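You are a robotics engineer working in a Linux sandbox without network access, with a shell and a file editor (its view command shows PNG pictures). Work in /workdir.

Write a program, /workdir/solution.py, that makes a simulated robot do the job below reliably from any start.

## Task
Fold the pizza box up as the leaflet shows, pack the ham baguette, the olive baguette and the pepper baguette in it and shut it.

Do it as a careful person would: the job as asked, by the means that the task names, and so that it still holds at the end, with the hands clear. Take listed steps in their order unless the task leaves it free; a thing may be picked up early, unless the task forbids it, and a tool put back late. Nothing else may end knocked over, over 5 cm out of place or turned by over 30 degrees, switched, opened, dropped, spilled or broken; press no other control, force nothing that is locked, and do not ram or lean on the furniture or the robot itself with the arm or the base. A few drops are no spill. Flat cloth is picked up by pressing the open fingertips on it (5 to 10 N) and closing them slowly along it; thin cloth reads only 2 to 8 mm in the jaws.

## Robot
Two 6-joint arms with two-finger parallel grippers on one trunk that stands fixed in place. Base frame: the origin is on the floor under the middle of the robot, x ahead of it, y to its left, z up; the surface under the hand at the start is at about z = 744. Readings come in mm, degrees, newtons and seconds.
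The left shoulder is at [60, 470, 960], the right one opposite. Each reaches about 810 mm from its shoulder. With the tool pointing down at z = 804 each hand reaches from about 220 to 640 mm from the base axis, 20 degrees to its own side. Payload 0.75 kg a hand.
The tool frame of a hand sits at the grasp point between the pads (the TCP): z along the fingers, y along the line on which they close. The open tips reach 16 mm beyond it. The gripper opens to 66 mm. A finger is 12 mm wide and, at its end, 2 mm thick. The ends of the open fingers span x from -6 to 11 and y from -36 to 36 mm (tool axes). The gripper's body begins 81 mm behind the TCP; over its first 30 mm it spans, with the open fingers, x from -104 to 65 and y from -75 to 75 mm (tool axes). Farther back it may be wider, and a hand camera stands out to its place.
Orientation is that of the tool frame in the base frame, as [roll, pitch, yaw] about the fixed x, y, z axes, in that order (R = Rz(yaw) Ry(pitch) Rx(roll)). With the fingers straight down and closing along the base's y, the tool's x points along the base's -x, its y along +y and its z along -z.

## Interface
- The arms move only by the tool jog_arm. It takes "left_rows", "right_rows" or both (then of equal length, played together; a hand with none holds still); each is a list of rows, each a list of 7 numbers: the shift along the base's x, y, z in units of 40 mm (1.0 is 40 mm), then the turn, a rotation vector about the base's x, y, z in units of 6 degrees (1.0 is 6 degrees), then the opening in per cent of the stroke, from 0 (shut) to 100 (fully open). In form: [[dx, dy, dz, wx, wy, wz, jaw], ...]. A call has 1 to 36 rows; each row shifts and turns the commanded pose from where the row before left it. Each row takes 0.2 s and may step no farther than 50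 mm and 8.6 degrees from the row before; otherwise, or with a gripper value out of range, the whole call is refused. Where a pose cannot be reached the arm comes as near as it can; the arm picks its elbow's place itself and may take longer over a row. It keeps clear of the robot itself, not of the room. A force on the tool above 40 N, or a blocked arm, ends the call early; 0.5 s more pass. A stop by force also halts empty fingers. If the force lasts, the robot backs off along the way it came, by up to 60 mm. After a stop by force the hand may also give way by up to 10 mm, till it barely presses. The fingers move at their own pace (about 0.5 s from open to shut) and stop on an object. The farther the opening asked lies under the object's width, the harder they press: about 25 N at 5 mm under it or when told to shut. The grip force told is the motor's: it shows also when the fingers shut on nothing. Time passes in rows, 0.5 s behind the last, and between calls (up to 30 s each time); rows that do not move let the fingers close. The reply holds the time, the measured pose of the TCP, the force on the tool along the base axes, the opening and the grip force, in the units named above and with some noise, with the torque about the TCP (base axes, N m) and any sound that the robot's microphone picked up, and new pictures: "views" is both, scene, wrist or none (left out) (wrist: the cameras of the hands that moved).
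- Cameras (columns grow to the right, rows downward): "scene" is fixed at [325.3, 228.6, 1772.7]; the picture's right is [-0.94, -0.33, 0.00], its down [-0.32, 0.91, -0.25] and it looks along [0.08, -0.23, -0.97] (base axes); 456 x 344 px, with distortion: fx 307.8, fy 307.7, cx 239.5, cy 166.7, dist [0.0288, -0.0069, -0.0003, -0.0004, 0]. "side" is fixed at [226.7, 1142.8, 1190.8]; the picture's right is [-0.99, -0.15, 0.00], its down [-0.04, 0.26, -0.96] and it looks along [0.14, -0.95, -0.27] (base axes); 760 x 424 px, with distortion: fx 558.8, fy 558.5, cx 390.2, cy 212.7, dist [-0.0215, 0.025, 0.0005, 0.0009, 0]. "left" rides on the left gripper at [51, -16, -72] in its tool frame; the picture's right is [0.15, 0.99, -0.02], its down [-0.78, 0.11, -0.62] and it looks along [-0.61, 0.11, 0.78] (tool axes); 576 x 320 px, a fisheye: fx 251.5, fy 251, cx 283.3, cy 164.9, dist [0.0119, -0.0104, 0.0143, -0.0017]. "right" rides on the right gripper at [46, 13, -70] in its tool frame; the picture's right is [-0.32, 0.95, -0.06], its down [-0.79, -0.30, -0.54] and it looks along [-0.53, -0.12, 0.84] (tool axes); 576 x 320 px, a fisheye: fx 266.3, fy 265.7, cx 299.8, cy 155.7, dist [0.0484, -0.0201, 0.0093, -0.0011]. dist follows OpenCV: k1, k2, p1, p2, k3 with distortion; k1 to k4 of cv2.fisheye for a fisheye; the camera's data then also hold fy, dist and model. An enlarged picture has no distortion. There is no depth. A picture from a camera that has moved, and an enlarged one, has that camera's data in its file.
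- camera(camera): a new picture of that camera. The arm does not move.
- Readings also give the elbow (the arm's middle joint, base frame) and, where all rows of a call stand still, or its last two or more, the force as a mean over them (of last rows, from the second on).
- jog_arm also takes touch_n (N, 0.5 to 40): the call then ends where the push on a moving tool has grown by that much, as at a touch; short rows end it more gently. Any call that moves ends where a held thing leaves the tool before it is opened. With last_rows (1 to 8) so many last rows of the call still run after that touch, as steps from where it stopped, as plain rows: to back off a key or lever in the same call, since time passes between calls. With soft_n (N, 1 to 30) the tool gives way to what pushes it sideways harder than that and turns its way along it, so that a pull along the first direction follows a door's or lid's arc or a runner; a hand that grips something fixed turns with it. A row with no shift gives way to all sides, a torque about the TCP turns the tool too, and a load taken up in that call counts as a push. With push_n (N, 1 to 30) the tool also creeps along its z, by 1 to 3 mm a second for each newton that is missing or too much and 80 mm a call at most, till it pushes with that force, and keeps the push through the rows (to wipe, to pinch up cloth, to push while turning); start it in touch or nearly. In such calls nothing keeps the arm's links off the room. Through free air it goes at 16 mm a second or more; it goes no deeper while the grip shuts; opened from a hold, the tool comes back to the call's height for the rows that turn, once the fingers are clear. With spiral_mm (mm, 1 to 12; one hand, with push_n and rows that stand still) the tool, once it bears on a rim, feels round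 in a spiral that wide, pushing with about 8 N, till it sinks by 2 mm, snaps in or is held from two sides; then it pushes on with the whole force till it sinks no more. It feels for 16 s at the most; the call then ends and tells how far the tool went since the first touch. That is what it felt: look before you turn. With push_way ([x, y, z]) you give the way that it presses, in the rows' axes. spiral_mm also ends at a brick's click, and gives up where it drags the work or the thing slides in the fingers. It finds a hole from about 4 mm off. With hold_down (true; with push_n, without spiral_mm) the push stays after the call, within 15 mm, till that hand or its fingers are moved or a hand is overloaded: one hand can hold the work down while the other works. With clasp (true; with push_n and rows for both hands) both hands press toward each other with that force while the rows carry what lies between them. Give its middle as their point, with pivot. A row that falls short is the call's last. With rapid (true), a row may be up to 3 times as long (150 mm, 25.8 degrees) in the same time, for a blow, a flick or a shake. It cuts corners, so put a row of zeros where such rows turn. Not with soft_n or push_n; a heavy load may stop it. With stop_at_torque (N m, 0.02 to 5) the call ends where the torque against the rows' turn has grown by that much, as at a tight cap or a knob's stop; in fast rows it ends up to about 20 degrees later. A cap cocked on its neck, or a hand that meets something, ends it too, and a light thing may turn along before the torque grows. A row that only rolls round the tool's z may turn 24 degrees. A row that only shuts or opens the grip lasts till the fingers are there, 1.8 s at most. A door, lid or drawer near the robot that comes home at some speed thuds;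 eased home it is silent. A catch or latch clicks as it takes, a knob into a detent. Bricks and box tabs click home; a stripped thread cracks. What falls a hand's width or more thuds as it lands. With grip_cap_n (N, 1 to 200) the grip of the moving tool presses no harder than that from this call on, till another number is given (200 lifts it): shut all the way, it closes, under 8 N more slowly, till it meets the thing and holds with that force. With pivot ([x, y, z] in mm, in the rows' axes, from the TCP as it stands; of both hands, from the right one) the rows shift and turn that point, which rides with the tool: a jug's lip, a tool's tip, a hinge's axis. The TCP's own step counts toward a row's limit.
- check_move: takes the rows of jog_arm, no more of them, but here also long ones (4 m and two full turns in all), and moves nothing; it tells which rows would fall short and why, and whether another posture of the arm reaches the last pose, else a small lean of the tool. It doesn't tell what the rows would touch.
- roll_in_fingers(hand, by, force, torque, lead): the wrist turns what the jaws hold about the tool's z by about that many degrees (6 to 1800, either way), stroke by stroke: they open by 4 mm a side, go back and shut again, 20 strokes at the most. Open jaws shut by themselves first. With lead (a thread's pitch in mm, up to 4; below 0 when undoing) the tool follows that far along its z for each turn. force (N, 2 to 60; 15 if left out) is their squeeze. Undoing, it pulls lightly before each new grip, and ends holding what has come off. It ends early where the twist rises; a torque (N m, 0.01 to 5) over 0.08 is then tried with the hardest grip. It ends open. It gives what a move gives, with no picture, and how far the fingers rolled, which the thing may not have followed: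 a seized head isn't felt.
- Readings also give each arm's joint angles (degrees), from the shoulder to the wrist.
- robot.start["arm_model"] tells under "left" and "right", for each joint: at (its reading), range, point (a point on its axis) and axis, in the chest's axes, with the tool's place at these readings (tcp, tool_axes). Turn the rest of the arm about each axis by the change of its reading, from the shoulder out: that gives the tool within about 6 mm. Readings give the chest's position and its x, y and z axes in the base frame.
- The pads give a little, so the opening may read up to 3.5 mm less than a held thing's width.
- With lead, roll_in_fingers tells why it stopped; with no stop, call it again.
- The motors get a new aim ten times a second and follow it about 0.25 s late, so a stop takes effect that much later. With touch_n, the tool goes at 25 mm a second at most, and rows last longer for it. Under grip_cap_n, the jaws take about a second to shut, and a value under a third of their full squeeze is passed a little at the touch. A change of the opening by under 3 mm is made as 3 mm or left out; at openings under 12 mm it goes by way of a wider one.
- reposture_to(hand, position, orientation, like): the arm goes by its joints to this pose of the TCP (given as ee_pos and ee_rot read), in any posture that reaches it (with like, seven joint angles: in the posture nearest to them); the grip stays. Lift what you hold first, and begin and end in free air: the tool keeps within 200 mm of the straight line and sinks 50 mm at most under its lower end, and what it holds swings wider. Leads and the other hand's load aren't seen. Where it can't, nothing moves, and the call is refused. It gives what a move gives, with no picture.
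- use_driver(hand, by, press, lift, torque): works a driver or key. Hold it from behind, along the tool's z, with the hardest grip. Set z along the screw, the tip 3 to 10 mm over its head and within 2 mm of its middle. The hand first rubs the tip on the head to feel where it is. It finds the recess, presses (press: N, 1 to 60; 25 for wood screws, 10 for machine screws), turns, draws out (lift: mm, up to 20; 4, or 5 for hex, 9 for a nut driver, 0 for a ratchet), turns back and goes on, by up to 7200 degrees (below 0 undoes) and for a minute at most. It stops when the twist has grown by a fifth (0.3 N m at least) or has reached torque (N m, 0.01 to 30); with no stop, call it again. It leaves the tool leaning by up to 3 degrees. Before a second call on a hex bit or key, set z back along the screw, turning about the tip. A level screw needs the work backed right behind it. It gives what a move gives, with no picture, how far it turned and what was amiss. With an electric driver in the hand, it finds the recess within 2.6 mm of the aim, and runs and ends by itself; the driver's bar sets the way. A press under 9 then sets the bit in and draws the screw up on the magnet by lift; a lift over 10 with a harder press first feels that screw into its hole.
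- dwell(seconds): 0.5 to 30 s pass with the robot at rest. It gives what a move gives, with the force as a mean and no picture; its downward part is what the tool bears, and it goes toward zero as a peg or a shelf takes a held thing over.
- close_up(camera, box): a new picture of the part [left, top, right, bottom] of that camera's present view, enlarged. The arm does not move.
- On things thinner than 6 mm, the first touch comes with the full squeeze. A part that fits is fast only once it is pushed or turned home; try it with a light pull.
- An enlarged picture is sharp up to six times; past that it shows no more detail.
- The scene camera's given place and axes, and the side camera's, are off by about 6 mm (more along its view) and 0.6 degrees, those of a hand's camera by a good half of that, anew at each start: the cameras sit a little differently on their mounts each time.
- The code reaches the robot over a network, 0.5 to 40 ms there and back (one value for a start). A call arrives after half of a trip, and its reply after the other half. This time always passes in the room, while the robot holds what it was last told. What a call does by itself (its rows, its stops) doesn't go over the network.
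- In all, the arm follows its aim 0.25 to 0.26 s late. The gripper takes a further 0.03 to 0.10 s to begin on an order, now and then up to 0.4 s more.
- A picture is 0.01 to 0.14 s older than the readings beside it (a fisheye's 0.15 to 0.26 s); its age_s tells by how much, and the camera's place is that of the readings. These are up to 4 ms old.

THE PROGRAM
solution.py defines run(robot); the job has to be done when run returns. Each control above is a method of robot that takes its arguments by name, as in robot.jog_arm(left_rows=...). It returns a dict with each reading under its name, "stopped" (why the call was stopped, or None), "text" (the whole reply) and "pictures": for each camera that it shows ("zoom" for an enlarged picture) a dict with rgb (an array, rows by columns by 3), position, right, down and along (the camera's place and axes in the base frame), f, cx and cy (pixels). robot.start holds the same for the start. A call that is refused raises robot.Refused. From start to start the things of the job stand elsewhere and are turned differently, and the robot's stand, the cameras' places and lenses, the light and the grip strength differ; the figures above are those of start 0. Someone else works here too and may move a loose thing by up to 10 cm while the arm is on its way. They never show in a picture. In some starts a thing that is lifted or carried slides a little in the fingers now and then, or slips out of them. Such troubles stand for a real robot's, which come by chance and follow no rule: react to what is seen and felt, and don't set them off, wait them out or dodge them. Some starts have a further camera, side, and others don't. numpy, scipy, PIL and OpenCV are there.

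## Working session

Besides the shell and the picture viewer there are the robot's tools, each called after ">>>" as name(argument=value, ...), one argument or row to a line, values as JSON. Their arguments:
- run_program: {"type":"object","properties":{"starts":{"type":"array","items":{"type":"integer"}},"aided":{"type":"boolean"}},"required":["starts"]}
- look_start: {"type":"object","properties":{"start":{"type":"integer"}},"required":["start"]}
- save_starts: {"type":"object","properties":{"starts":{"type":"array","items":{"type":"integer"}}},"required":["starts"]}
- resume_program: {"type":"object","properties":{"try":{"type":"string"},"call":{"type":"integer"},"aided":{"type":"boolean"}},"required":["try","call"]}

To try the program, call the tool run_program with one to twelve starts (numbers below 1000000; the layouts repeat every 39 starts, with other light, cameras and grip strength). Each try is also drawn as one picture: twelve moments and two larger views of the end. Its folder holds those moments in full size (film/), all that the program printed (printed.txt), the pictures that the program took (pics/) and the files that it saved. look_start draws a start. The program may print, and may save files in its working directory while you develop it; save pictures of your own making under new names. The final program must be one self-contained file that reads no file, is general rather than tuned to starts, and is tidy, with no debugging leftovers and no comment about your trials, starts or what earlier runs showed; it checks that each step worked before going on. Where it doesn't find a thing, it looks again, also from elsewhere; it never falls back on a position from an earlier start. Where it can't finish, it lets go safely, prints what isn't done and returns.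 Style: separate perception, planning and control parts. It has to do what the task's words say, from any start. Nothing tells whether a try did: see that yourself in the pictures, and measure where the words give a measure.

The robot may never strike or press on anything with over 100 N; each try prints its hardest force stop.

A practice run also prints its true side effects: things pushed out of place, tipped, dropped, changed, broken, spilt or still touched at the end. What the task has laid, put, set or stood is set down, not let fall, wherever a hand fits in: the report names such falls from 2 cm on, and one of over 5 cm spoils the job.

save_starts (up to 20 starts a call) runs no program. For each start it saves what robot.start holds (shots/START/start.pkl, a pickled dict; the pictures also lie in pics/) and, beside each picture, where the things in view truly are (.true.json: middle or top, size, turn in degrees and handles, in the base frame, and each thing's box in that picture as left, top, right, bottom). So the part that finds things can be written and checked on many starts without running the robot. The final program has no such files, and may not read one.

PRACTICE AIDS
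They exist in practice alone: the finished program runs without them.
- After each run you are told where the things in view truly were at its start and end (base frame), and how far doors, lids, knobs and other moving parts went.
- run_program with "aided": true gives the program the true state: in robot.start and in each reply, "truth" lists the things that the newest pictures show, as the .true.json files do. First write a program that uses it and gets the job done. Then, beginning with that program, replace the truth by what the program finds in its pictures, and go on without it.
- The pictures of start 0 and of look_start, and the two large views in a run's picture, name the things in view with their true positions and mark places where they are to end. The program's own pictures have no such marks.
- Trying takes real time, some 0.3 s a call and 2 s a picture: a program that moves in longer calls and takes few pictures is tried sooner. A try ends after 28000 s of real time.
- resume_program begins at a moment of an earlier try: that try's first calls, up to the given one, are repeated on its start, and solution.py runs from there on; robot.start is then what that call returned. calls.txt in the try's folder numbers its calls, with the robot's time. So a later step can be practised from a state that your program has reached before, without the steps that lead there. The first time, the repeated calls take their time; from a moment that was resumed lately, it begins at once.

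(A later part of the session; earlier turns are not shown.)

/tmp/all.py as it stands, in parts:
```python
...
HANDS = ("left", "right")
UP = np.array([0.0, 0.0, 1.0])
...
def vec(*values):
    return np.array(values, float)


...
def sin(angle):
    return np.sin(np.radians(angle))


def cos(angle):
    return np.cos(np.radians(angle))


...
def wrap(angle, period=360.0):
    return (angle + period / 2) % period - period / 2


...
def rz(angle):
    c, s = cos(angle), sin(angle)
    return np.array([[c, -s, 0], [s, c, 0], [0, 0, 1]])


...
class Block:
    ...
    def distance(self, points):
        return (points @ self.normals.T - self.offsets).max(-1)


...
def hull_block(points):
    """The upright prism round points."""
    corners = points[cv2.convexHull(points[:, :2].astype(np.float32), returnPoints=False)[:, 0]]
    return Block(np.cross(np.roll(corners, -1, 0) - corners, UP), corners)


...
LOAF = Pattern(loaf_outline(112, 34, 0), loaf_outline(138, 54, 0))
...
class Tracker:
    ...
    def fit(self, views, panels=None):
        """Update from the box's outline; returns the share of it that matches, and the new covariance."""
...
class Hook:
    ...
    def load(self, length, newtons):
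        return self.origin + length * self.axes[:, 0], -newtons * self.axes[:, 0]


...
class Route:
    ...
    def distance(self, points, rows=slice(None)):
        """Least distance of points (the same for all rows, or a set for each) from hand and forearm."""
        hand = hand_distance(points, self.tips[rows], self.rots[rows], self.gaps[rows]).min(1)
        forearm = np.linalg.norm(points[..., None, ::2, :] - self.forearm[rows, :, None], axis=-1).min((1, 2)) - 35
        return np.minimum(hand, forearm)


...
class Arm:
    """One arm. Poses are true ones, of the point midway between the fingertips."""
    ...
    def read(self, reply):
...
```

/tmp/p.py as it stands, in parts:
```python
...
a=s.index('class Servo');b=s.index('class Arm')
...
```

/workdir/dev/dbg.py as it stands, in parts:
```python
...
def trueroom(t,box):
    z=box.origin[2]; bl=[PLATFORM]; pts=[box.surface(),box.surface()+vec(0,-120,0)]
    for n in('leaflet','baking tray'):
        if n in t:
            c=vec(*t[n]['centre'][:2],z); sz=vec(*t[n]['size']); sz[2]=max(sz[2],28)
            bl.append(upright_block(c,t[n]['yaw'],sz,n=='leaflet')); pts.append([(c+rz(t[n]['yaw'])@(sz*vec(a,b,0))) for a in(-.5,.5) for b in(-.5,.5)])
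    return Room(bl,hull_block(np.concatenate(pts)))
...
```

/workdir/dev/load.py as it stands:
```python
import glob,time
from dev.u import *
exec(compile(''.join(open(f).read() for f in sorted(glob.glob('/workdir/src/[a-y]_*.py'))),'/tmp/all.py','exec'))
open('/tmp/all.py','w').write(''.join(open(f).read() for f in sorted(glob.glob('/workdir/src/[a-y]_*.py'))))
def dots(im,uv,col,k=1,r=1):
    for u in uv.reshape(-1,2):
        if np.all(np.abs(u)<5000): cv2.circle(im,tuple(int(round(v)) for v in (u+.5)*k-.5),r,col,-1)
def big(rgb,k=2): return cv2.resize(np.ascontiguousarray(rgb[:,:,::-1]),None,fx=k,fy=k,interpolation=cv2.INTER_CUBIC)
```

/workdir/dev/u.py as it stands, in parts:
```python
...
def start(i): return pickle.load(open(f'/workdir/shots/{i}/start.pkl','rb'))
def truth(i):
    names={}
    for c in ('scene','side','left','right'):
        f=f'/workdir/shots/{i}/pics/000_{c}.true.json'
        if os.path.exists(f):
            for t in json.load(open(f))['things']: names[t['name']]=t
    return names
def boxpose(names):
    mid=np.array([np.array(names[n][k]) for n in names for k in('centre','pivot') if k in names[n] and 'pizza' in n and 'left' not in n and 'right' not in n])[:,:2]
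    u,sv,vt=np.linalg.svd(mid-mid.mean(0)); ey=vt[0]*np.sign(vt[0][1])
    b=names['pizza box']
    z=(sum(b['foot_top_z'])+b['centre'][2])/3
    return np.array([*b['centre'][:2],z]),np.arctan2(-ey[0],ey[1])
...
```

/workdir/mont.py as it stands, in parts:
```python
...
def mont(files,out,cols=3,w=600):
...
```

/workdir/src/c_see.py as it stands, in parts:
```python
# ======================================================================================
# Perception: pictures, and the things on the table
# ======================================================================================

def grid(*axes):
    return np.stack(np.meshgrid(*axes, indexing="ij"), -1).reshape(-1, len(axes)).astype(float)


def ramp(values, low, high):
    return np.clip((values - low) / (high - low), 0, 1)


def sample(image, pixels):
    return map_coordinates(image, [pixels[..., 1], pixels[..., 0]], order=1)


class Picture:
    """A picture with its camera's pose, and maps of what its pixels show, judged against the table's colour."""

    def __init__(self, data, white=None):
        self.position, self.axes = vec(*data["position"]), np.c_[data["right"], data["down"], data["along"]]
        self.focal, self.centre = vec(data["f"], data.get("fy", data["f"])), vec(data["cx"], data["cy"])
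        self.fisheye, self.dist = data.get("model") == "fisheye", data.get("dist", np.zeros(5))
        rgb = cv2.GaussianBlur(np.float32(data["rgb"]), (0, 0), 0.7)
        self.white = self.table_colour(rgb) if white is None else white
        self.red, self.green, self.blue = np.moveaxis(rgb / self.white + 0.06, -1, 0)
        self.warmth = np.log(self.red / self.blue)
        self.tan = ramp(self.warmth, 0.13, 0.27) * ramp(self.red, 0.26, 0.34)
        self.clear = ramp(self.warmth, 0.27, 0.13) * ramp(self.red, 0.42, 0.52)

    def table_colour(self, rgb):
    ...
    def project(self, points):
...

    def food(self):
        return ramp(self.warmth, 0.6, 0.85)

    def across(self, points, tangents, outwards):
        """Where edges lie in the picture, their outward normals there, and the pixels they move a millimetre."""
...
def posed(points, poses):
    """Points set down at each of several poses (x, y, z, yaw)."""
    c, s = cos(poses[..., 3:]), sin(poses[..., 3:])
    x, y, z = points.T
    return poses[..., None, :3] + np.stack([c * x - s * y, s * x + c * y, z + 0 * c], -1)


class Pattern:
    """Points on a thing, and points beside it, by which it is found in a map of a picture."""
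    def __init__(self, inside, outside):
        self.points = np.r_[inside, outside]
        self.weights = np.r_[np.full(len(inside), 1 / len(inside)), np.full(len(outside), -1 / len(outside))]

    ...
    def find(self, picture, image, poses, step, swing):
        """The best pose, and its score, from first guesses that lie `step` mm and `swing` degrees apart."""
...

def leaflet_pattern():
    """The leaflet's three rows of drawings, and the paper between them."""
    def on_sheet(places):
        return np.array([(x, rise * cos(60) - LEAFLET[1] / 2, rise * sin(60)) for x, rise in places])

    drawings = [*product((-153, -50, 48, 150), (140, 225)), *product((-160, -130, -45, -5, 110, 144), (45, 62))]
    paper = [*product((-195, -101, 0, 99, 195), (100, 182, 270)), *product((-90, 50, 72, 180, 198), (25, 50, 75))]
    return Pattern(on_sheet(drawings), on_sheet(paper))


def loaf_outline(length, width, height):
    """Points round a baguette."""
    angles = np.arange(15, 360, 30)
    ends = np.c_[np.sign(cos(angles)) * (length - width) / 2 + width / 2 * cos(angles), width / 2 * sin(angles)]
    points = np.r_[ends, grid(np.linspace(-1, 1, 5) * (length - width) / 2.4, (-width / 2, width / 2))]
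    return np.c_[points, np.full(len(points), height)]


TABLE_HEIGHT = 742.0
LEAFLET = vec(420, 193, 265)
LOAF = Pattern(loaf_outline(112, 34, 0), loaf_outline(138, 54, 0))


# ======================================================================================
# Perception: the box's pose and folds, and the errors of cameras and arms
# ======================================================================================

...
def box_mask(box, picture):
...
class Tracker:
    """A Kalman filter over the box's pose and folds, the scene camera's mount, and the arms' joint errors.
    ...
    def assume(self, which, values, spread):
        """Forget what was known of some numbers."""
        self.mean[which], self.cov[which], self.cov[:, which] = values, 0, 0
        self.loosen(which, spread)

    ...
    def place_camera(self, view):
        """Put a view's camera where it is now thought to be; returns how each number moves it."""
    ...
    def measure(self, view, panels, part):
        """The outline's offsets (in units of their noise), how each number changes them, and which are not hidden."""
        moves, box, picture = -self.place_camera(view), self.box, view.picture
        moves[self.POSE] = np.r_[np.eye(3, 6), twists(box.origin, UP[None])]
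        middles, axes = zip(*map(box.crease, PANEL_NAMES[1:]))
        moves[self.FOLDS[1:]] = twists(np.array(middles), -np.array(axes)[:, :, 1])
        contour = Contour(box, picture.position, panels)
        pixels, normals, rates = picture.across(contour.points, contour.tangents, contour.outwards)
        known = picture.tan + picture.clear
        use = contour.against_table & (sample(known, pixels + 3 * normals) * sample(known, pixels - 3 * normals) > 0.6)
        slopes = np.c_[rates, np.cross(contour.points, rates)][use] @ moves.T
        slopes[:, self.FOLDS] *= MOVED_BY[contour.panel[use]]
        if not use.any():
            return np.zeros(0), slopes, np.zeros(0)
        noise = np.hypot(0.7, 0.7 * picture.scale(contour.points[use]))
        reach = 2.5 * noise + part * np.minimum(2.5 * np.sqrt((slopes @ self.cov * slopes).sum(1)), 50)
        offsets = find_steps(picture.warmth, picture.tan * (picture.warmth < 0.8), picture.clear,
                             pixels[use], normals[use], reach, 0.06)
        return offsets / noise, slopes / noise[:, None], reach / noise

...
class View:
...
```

View /tmp/m.png

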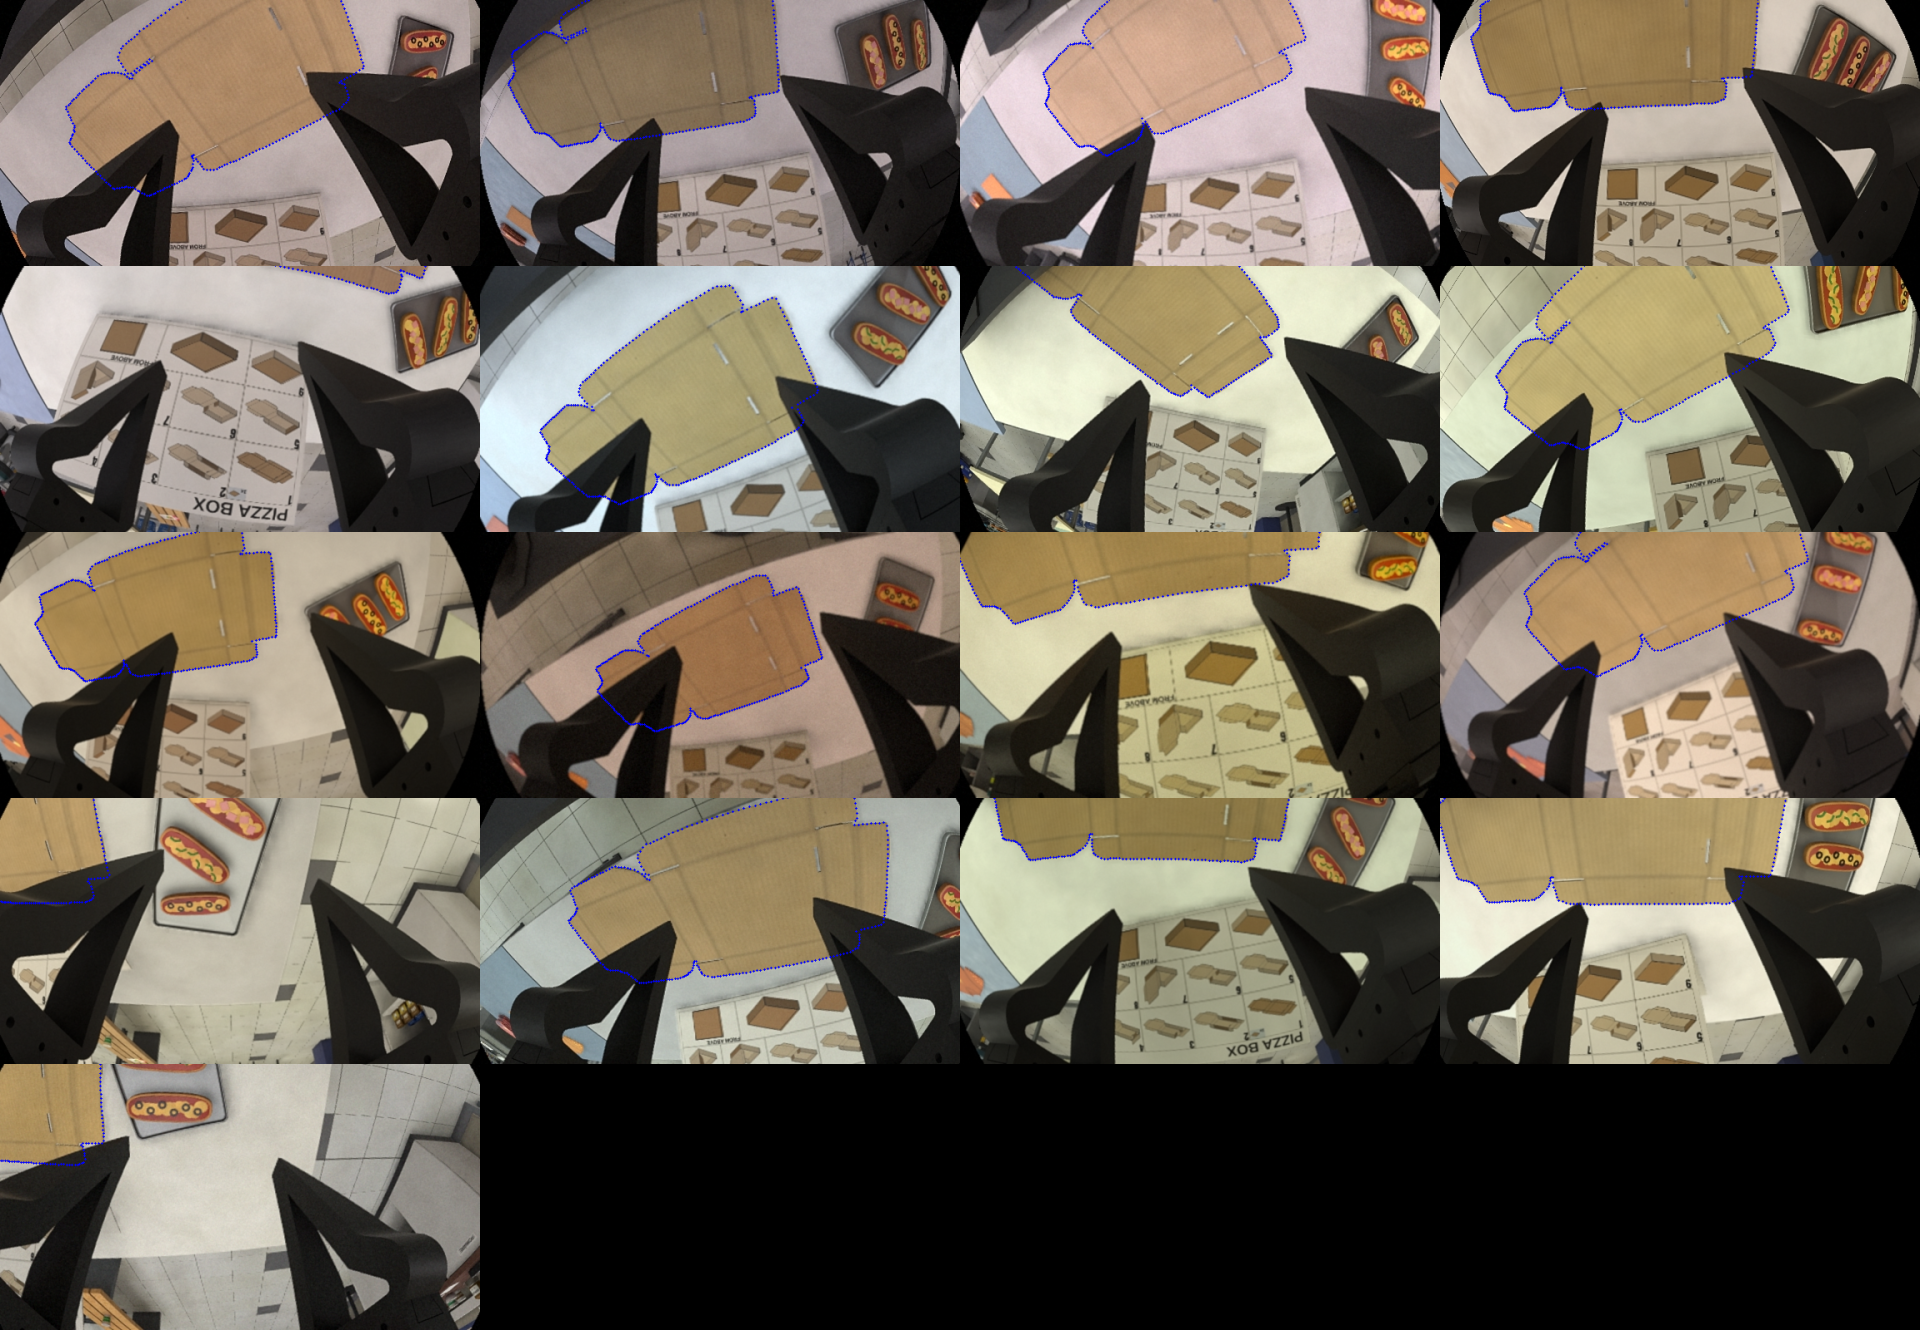

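```bash
cd /workdir && cat > /tmp/t.py <<'EOF'
exec(open('/workdir/dev/load.py').read())
np.set_printoptions(precision=2)
ims=[];E=[];F={};TE=[];SC=[]
for i in range(39):
    s=start(i); t=truth(i); o,a=boxpose(t); p=Picture(s['pictures']['scene'])
    arms={h:Arm(h,s) for h in HANDS}; T=Tracker({h:a.chain for h,a in arms.items()},[*o-1.6*UP,np.degrees(a)]); T.assume(T.POSE,T.mean[:4].copy(),.1)
    v=View('scene',p,(p.position,p.axes)); m,T.cov=T.fit([v]); z=T.mean[2]
    im=p.food(); found=[]; cw=np.median(p.warmth[(box_mask(T.box,p)>0)&(p.tan>.5)])
    for k in range(4):
        b,sb=LOAF.find(p,im,grid(range(180,700,10),range(-200,560,10),[z+17],range(-90,90,15)),10,15)
        cv2.fillConvexPoly(im,cv2.convexHull(np.int32(p.project(posed(LOAF.points,b)).round())),0); found.append((b,sb))
    SC.append([f[1] for f in found]+[cw]); found=found[:3]; pic=big(s['pictures']['scene']['rgb'],3); ft={}
    for n in('ham','olive','pepper'):
        tt=t[n+' baguette']; b,sb=min(found,key=lambda f:np.linalg.norm(f[0][:2]-tt['centre'][:2])); E.append([i,*(b[:2]-tt['centre'][:2]),wrap(b[3]-tt['yaw'],180),sb])
        u=p.project(posed(grid(range(-45,46,2),range(-10,11,2),[7]),b)); r,g,bl=(sample(c,u) for c in(p.red,p.green,p.blue))
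        ft[n]=[np.mean(np.log(bl/g)),np.percentile(g/r,85),np.percentile(g,10),np.percentile(r,10),r.mean(),g.mean(),bl.mean(),np.percentile(np.log(g/bl),20),np.percentile(g-bl,30)]
        dots(pic,p.project(posed(loaf_outline(125,44,0),b)),(255,0,0),3,2)
    F[i]=np.array(list(ft.values()))
    # tray
    L=np.concatenate([posed(loaf_outline(125,44,0),f[0]) for f in found]); H=hull_block(L); G=L.mean(0)+grid(range(-200,201,2),range(-200,201,2),[-8]); G=G[H.distance(G)<70]; u=p.project(G)
    if 'baking tray' in t:
        tt=t['baking tray']; C=posed(grid((-.5,.5),(-.5,.5),[0])*tt['size'],vec(*tt['centre'],tt['yaw'])); TE.append([H.distance(C).max(),*((L.mean(0)-tt['centre'])@rz(tt['yaw']))[:2],*tt['size'][:2],t['ham baguette']['size'][0]])
    c=np.int32(p.project(L.mean(0))*3); ims.append(np.pad(pic,((200,200),(200,200),(0,0)))[c[1]:c[1]+400,c[0]:c[0]+400])
E=np.array(E); print(np.median(np.abs(E),0)); print(E[(np.abs(E[:,1:4]).max(1)>4)]); print(np.percentile(SC,[0,10,50,100],axis=0))
D=np.array(list(F.values())); print('ham>others',(D[:,0]>D[:,1:].max(1)).mean(0),'pepper>olive',(D[:,2]>D[:,1]).mean(0))
print(np.percentile(TE,[0,10,50,90,100],axis=0))
mont(ims[:32],'/tmp/m.png',8,240)
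EOF
./py /tmp/t.py
```

```text
[19.    1.38  2.5   1.22  0.44]
[[   0.      6.19   -3.25    2.38    0.12]
 [   0.    -27.25  -50.44  -26.56    0.07]
 [   0.      8.38    0.88    2.91    0.24]
 [   1.     11.75    9.81    2.5     0.06]
 [   1.    -13.31   34.19   57.47    0.15]
 [   1.     18.12  -32.19   66.5     0.12]
 [   3.      1.19    6.62    1.19    0.24]
 [   3.     -3.56    7.25   -2.5     0.39]
 [   3.     -0.62    4.69    1.84    0.32]
 [   5.      0.94    5.     -0.41    0.5 ]
 [   5.     -0.19    5.31    0.22    0.52]
 [   5.      0.62    4.88    0.44    0.6 ]
 [   6.      1.44    4.88   -1.44    0.16]
 [   6.      1.06    4.25   -2.88    0.15]
 [   8.    -11.88    8.75   15.25    0.25]
 [  12.      0.81   -0.69   -6.16    0.1 ]
 [  12.      8.06   -7.31    2.72    0.11]
 [  12.      5.38   -4.06    1.78    0.17]
 [  13.     75.75  -47.81    7.72    0.69]
 [  15.      0.06    4.94   -0.06    0.46]
 [  16.      4.69    5.56    0.16    0.18]
 [  16.      4.5    -0.75   -7.44    0.2 ]
 [  16.      5.12    3.44    4.97    0.27]
 [  17.      4.69   -1.     -4.75    0.3 ]
 [  17.      3.31    5.      2.78    0.31]
 [  18.     33.06    1.38  -41.91    0.34]
 [  18.     -5.5    -1.62   -4.12    0.43]
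 [  18.    -24.06   20.25   46.81    0.18]
 [  20.    -24.44  -18.81   -5.69    0.12]
 [  20.     -0.31    5.31    5.03    0.21]
 [  26.      4.12    6.      4.56    0.18]
 [  26.    -12.38    4.75   -4.06    0.24]
 [  26.      3.44    6.12    3.78    0.24]
 [  27.     -0.88    4.94   -1.94    0.07]
 [  31.      1.75   14.44   -2.94    0.31]
 [  31.     -6.69   13.38   -6.81    0.32]
 [  31.      9.06   -0.88   -4.44    0.39]
 [  36.     -4.56 -124.38   88.06    0.1 ]
 [  36.     -2.56  -45.38  -64.94    0.1 ]
 [  36.     36.62   36.38  -87.94    0.03]
 [  37.     24.62  -41.12  -79.53    0.47]
 [  37.      1.12    0.69   -4.91    0.52]
 [  37.    -28.62   26.94   72.19    0.19]
 [  38.      1.75    7.56    1.09    0.19]
 [  38.     -2.38   -2.38   -5.22    0.24]
 [  38.     -5.19   -0.62   -4.09    0.3 ]]
[[0.1  0.03 0.01 0.   0.31]
 [0.17 0.12 0.06 0.   0.31]
 [0.55 0.47 0.31 0.   0.41]
 [0.85 0.81 0.79 0.1  0.57]]
ham>others [0.79 0.05 0.64 0.82 0.85 0.72 0.92 0.03 0.03] pepper>olive [0.15 0.9  0.85 0.82 0.79 0.82 0.69 0.79 0.82]
[[ 33.53 -31.29 -14.82 149.   240.   115.  ]
 [ 46.21  -8.24 -10.25 151.   242.   117.  ]
 [ 61.85   0.42   1.57 160.   255.   125.  ]
 [ 76.45   7.95   9.51 170.5  277.   132.  ]
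 [111.81  57.22  93.69 173.   282.   133.  ]]
```

View /tmp/m.png

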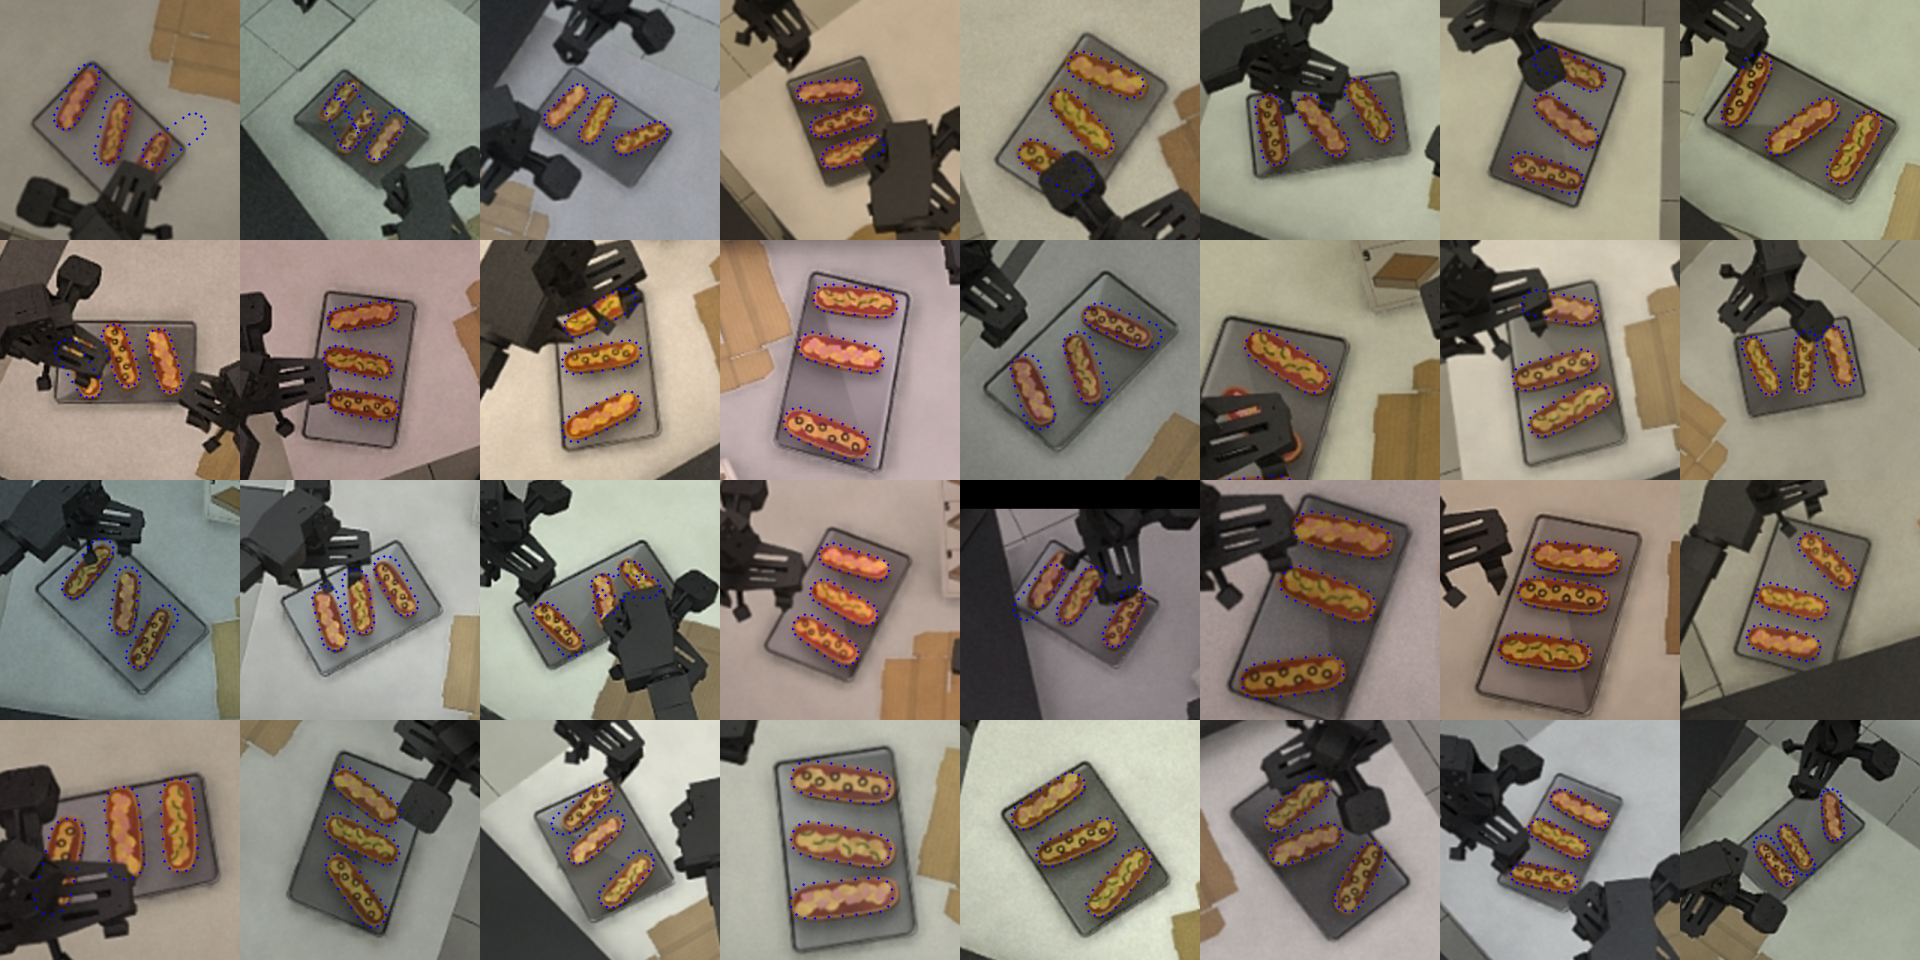

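```bash
cd /workdir && python3 - <<'EOF'
s=open('src/c_see.py').read()
s=s.replace('''def __init__(self, data, white=None):''','''def __init__(self, data, white=None, card=0.42):''')
s=s.replace('''judged against the table's colour."""''','''judged against the table's colour.

    Warmth is 0 for the table, 1 for the card and more for the food; dark pixels are neither tan nor clear.
    """''')
s=s.replace('''        self.warmth = np.log(self.red / self.blue)
        self.tan = ramp(self.warmth, 0.13, 0.27) * ramp(self.red, 0.26, 0.34)
        self.clear = ramp(self.warmth, 0.27, 0.13) * ramp(self.red, 0.42, 0.52)
''','''        self.warmth = np.log(self.red / self.blue) / card
        self.tan = ramp(self.warmth, 0.33, 0.67) * ramp(self.red, 0.26, 0.34)
        self.clear = ramp(self.warmth, 0.67, 0.33) * ramp(self.red, 0.42, 0.52)
        self.food = ramp(self.warmth, 1.15, 1.5) * self.tan
''')
s=s.replace('''    def food(self):
        return ramp(self.warmth, 0.6, 0.85)

''','')
s=s.replace('''picture.tan * (picture.warmth < 0.8), picture.clear,
                             pixels[use], normals[use], reach, 0.06)''','''picture.tan * (picture.warmth < 1.6), picture.clear,
                             pixels[use], normals[use], reach, 0.15)''')
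a=s.index('def leaflet_pattern'); b=s.index('# ====',a)
s=s[:a]+'''def around(centre, reach, step, yaws):
    offsets = np.arange(-reach, reach + 1, step)
    return np.r_[centre, 0] + grid(offsets, offsets, [0], yaws)


def find_leaflet(picture, image, height):
    """The leaflet's pose, by its three rows of drawings and the paper between them."""
    def on_sheet(places):
        return np.array([(x, rise * cos(60) - LEAFLET[1] / 2, rise * sin(60)) for x, rise in places])

    drawings = [*product((-153, -50, 48, 150), (140, 225)), *product((-160, -130, -45, -5, 110, 144), (45, 62))]
    paper = [*product((-195, -101, 0, 99, 195), (100, 182, 270)), *product((-90, 50, 72, 180, 198), (25, 50, 75))]
    guesses = grid(range(460, 1000, 16), range(-640, 640, 16), [height], range(-138, -41, 8))
    return Pattern(on_sheet(drawings), on_sheet(paper)).find(picture, image, guesses, 16, 8)


def loaf_outline(length, width):
    """Points round a baguette."""
    angles, straight = np.arange(15, 360, 30), (length - width) / 2
    ends = np.c_[np.sign(cos(angles)) * straight + width / 2 * cos(angles), width / 2 * sin(angles), 0 * angles]
    return np.r_[ends, grid(np.linspace(-0.8, 0.8, 7) * straight, (-width / 2, width / 2), [0])]


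def find_loaves(picture, guesses):
    """The poses of the baguettes that lie near any of the guesses."""
    pattern, image, loaves = Pattern(loaf_outline(112, 34), loaf_outline(138, 54)), picture.food.copy(), []
    while len(loaves) < 3:
        pose, score = pattern.find(picture, image, guesses, 12, 15)
        if score < 0.3:
            break
        loaves.append(pose)
        cv2.fillConvexPoly(image, cv2.convexHull(np.int32(picture.project(posed(pattern.points, pose)))), 0)
    return loaves


def name_loaves(picture, loaves):
    """Tell three baguettes apart: ham is the least yellow, and pepper greener than olive."""
    tops = picture.project(posed(grid(range(-45, 46, 2), range(-10, 11, 2), [7]), np.array(loaves)))
    red, green, blue = (sample(channel, tops) for channel in (picture.red, picture.green, picture.blue))
    ham = np.percentile(green / blue, 25, axis=1).argmin()
    olive, pepper = sorted({0, 1, 2} - {ham}, key=lambda i: np.percentile(green[i] / red[i] * green[i], 25))
    return {"ham": loaves[ham], "olive": loaves[olive], "pepper": loaves[pepper]}


def rectangle(size, count=2):
    along = np.linspace(-0.5, 0.5, count)
    return np.r_[grid((-0.5, 0.5), along, [0]), grid(along, (-0.5, 0.5), [0])] * size


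def find_tray(picture, centre, reach):
    """The tray's pose, score and size, by its dark rim."""
    image, guesses = -np.minimum(picture.red, 0.9), around(centre, reach, 8, range(-90, 90, 6))
    finds = [(*Pattern(rectangle(size - 4, 12), rectangle(size + 14, 12)).find(picture, image, guesses, 8, 6), size)
             for size in np.outer(np.linspace(0.9, 1.1, 6), TRAY)]
    return max(finds, key=lambda find: find[1])


'''+s[b:]
s=s.replace('''

def grid(*axes):''','''
TABLE_HEIGHT = 742.0
LEAFLET = vec(420, 193, 265)
TRAY = vec(161, 261, 28)
LOAF = vec(125, 44, 16)


def grid(*axes):''',1)
open('src/c_see.py','w').write(s)
EOF
cat > /tmp/t.py <<'EOF'
exec(open('/workdir/dev/load.py').read())
np.set_printoptions(precision=2)
ims=[];E=[];TE=[];ROOMS={}
for i in range(39):
    s=start(i); t=truth(i); o,a=boxpose(t); p=Picture(s['pictures']['scene'])
    arms={h:Arm(h,s) for h in HANDS}; T=Tracker({h:a.chain for h,a in arms.items()},[*o-1.6*UP,np.degrees(a)]); T.assume(T.POSE,T.mean[:4].copy(),.1)
    v=View('scene',p,(p.position,p.axes)); m,T.cov=T.fit([v]); z=T.mean[2]; mask=box_mask(T.box,p)
    cw=np.median(p.warmth[(mask>0)&(p.tan>.5)])*.42; v.picture=p=Picture(s['pictures']['scene'],p.white,cw); T.place_camera(v)
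    l,sl=find_leaflet(p,(p.tan-p.clear-2*p.food)*(1-mask),z); ROOMS[i]={'leaflet':dict(name='leaflet',centre=list(l[:3]),size=list(LEAFLET),yaw=l[3])}
    if 'leaflet' in t: print(i,'leaflet',l[[0,1,3]]-[*t['leaflet']['centre'][:2],t['leaflet']['yaw']],round(sl,2))
    L=find_loaves(p,grid(range(180,700,12),range(-200,560,12),[z+16],range(-90,90,15)))
    if len(L)==3:
        for n,b in name_loaves(p,L).items():
            tt=t[n+' baguette']; E.append([i,*(b[:2]-tt['centre'][:2]),wrap(b[3]-tt['yaw'],180)])
    else: print(i,len(L),'loaves',end='; ')
    b,sc,size=find_tray(p,np.mean(L,0)[:3]-5*UP,64); ROOMS[i]['baking tray']=dict(name='baking tray',centre=list(b[:3]),size=list(size),yaw=b[3])
    if 'baking tray' in t:
        tt=t['baking tray']; TE.append([i,*(b[:2]-tt['centre'][:2]),wrap(b[3]-tt['yaw'],180),size[1]-tt['size'][1],sc])
pickle.dump(ROOMS,open('/workdir/dev/rooms.pkl','wb'))
E=np.array(E); print(np.median(np.abs(E),0)); print(E[(np.abs(E[:,1:4]).max(1)>7)].round().astype(int).tolist())
TE=np.array(TE); print(np.median(np.abs(TE),0),TE[:,5].min()); print(TE[(np.abs(TE[:,1:5]).max(1)>9)])
EOF
./py /tmp/t.py
```

```text
0 2 loaves; 4 leaflet [ 1.5 -4.  -0.5] 0.84
8 2 loaves; 10 leaflet [ 103.   -115.      3.25] 0.86
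13 2 loaves; 20 leaflet [  2.   -11.     0.75] 1.46
26 leaflet [ -8.5  -12.     0.25] 1.15
34 leaflet [-1.  -1.5 -0.5] 1.53
36 leaflet [-3.  -3.5 -1.5] 1.55
36 2 loaves; 37 leaflet [-2.   10.   -3.75] 1.17
[20.    1.12  1.88  0.62]
[[3, 1, 8, 1], [4, -67, 146, -10], [4, 77, -140, 8], [6, -75, 54, 14], [6, 74, -47, -11], [10, 72, -30, 22], [10, -69, 27, -21], [16, 105, 136, -7], [16, -105, -132, 12], [18, 67, -28, 28], [18, 85, -34, -31], [18, -160, 62, 4], [24, -32, 84, -18], [24, 32, -79, 16], [31, 3, 8, -1], [37, 151, -44, 5], [37, -153, 44, -5]]
[19.    2.59  2.31  0.31  6.78  0.18] 0.0996600482612848
[[  0.    -5.12   6.75   0.31  11.78   0.15]
 [  2.     2.5    1.25  -0.25 -10.22   0.14]
 [  5.     1.38   7.    -1.81  -9.22   0.19]
 [  7.     2.12 -15.5   -0.44 -35.1    0.21]
 [  8.    -6.06  12.38   0.62  15.22   0.14]
 [ 11.    12.88  -2.38  -0.44 -30.66   0.16]
 [ 14.   -14.38   1.25   0.19 -32.66   0.17]
 [ 17.   -14.38  -6.88   0.19  -8.1    0.14]
 [ 21.     8.5   -3.88   0.31 -25.66   0.22]
 [ 22.     6.    -3.5   -0.06 -23.22   0.18]
 [ 23.   -11.5    7.88   0.38  22.66   0.15]
 [ 24.   -13.75  12.75   2.12  22.66   0.15]
 [ 29.     3.38   0.5   -0.81  -9.78   0.23]
 [ 31.     4.38  15.88   1.   -19.22   0.15]
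 [ 34.   -18.5   -1.62  -0.31  26.22   0.1 ]
 [ 36.     2.69  -0.06  -2.   -10.66   0.18]]
```

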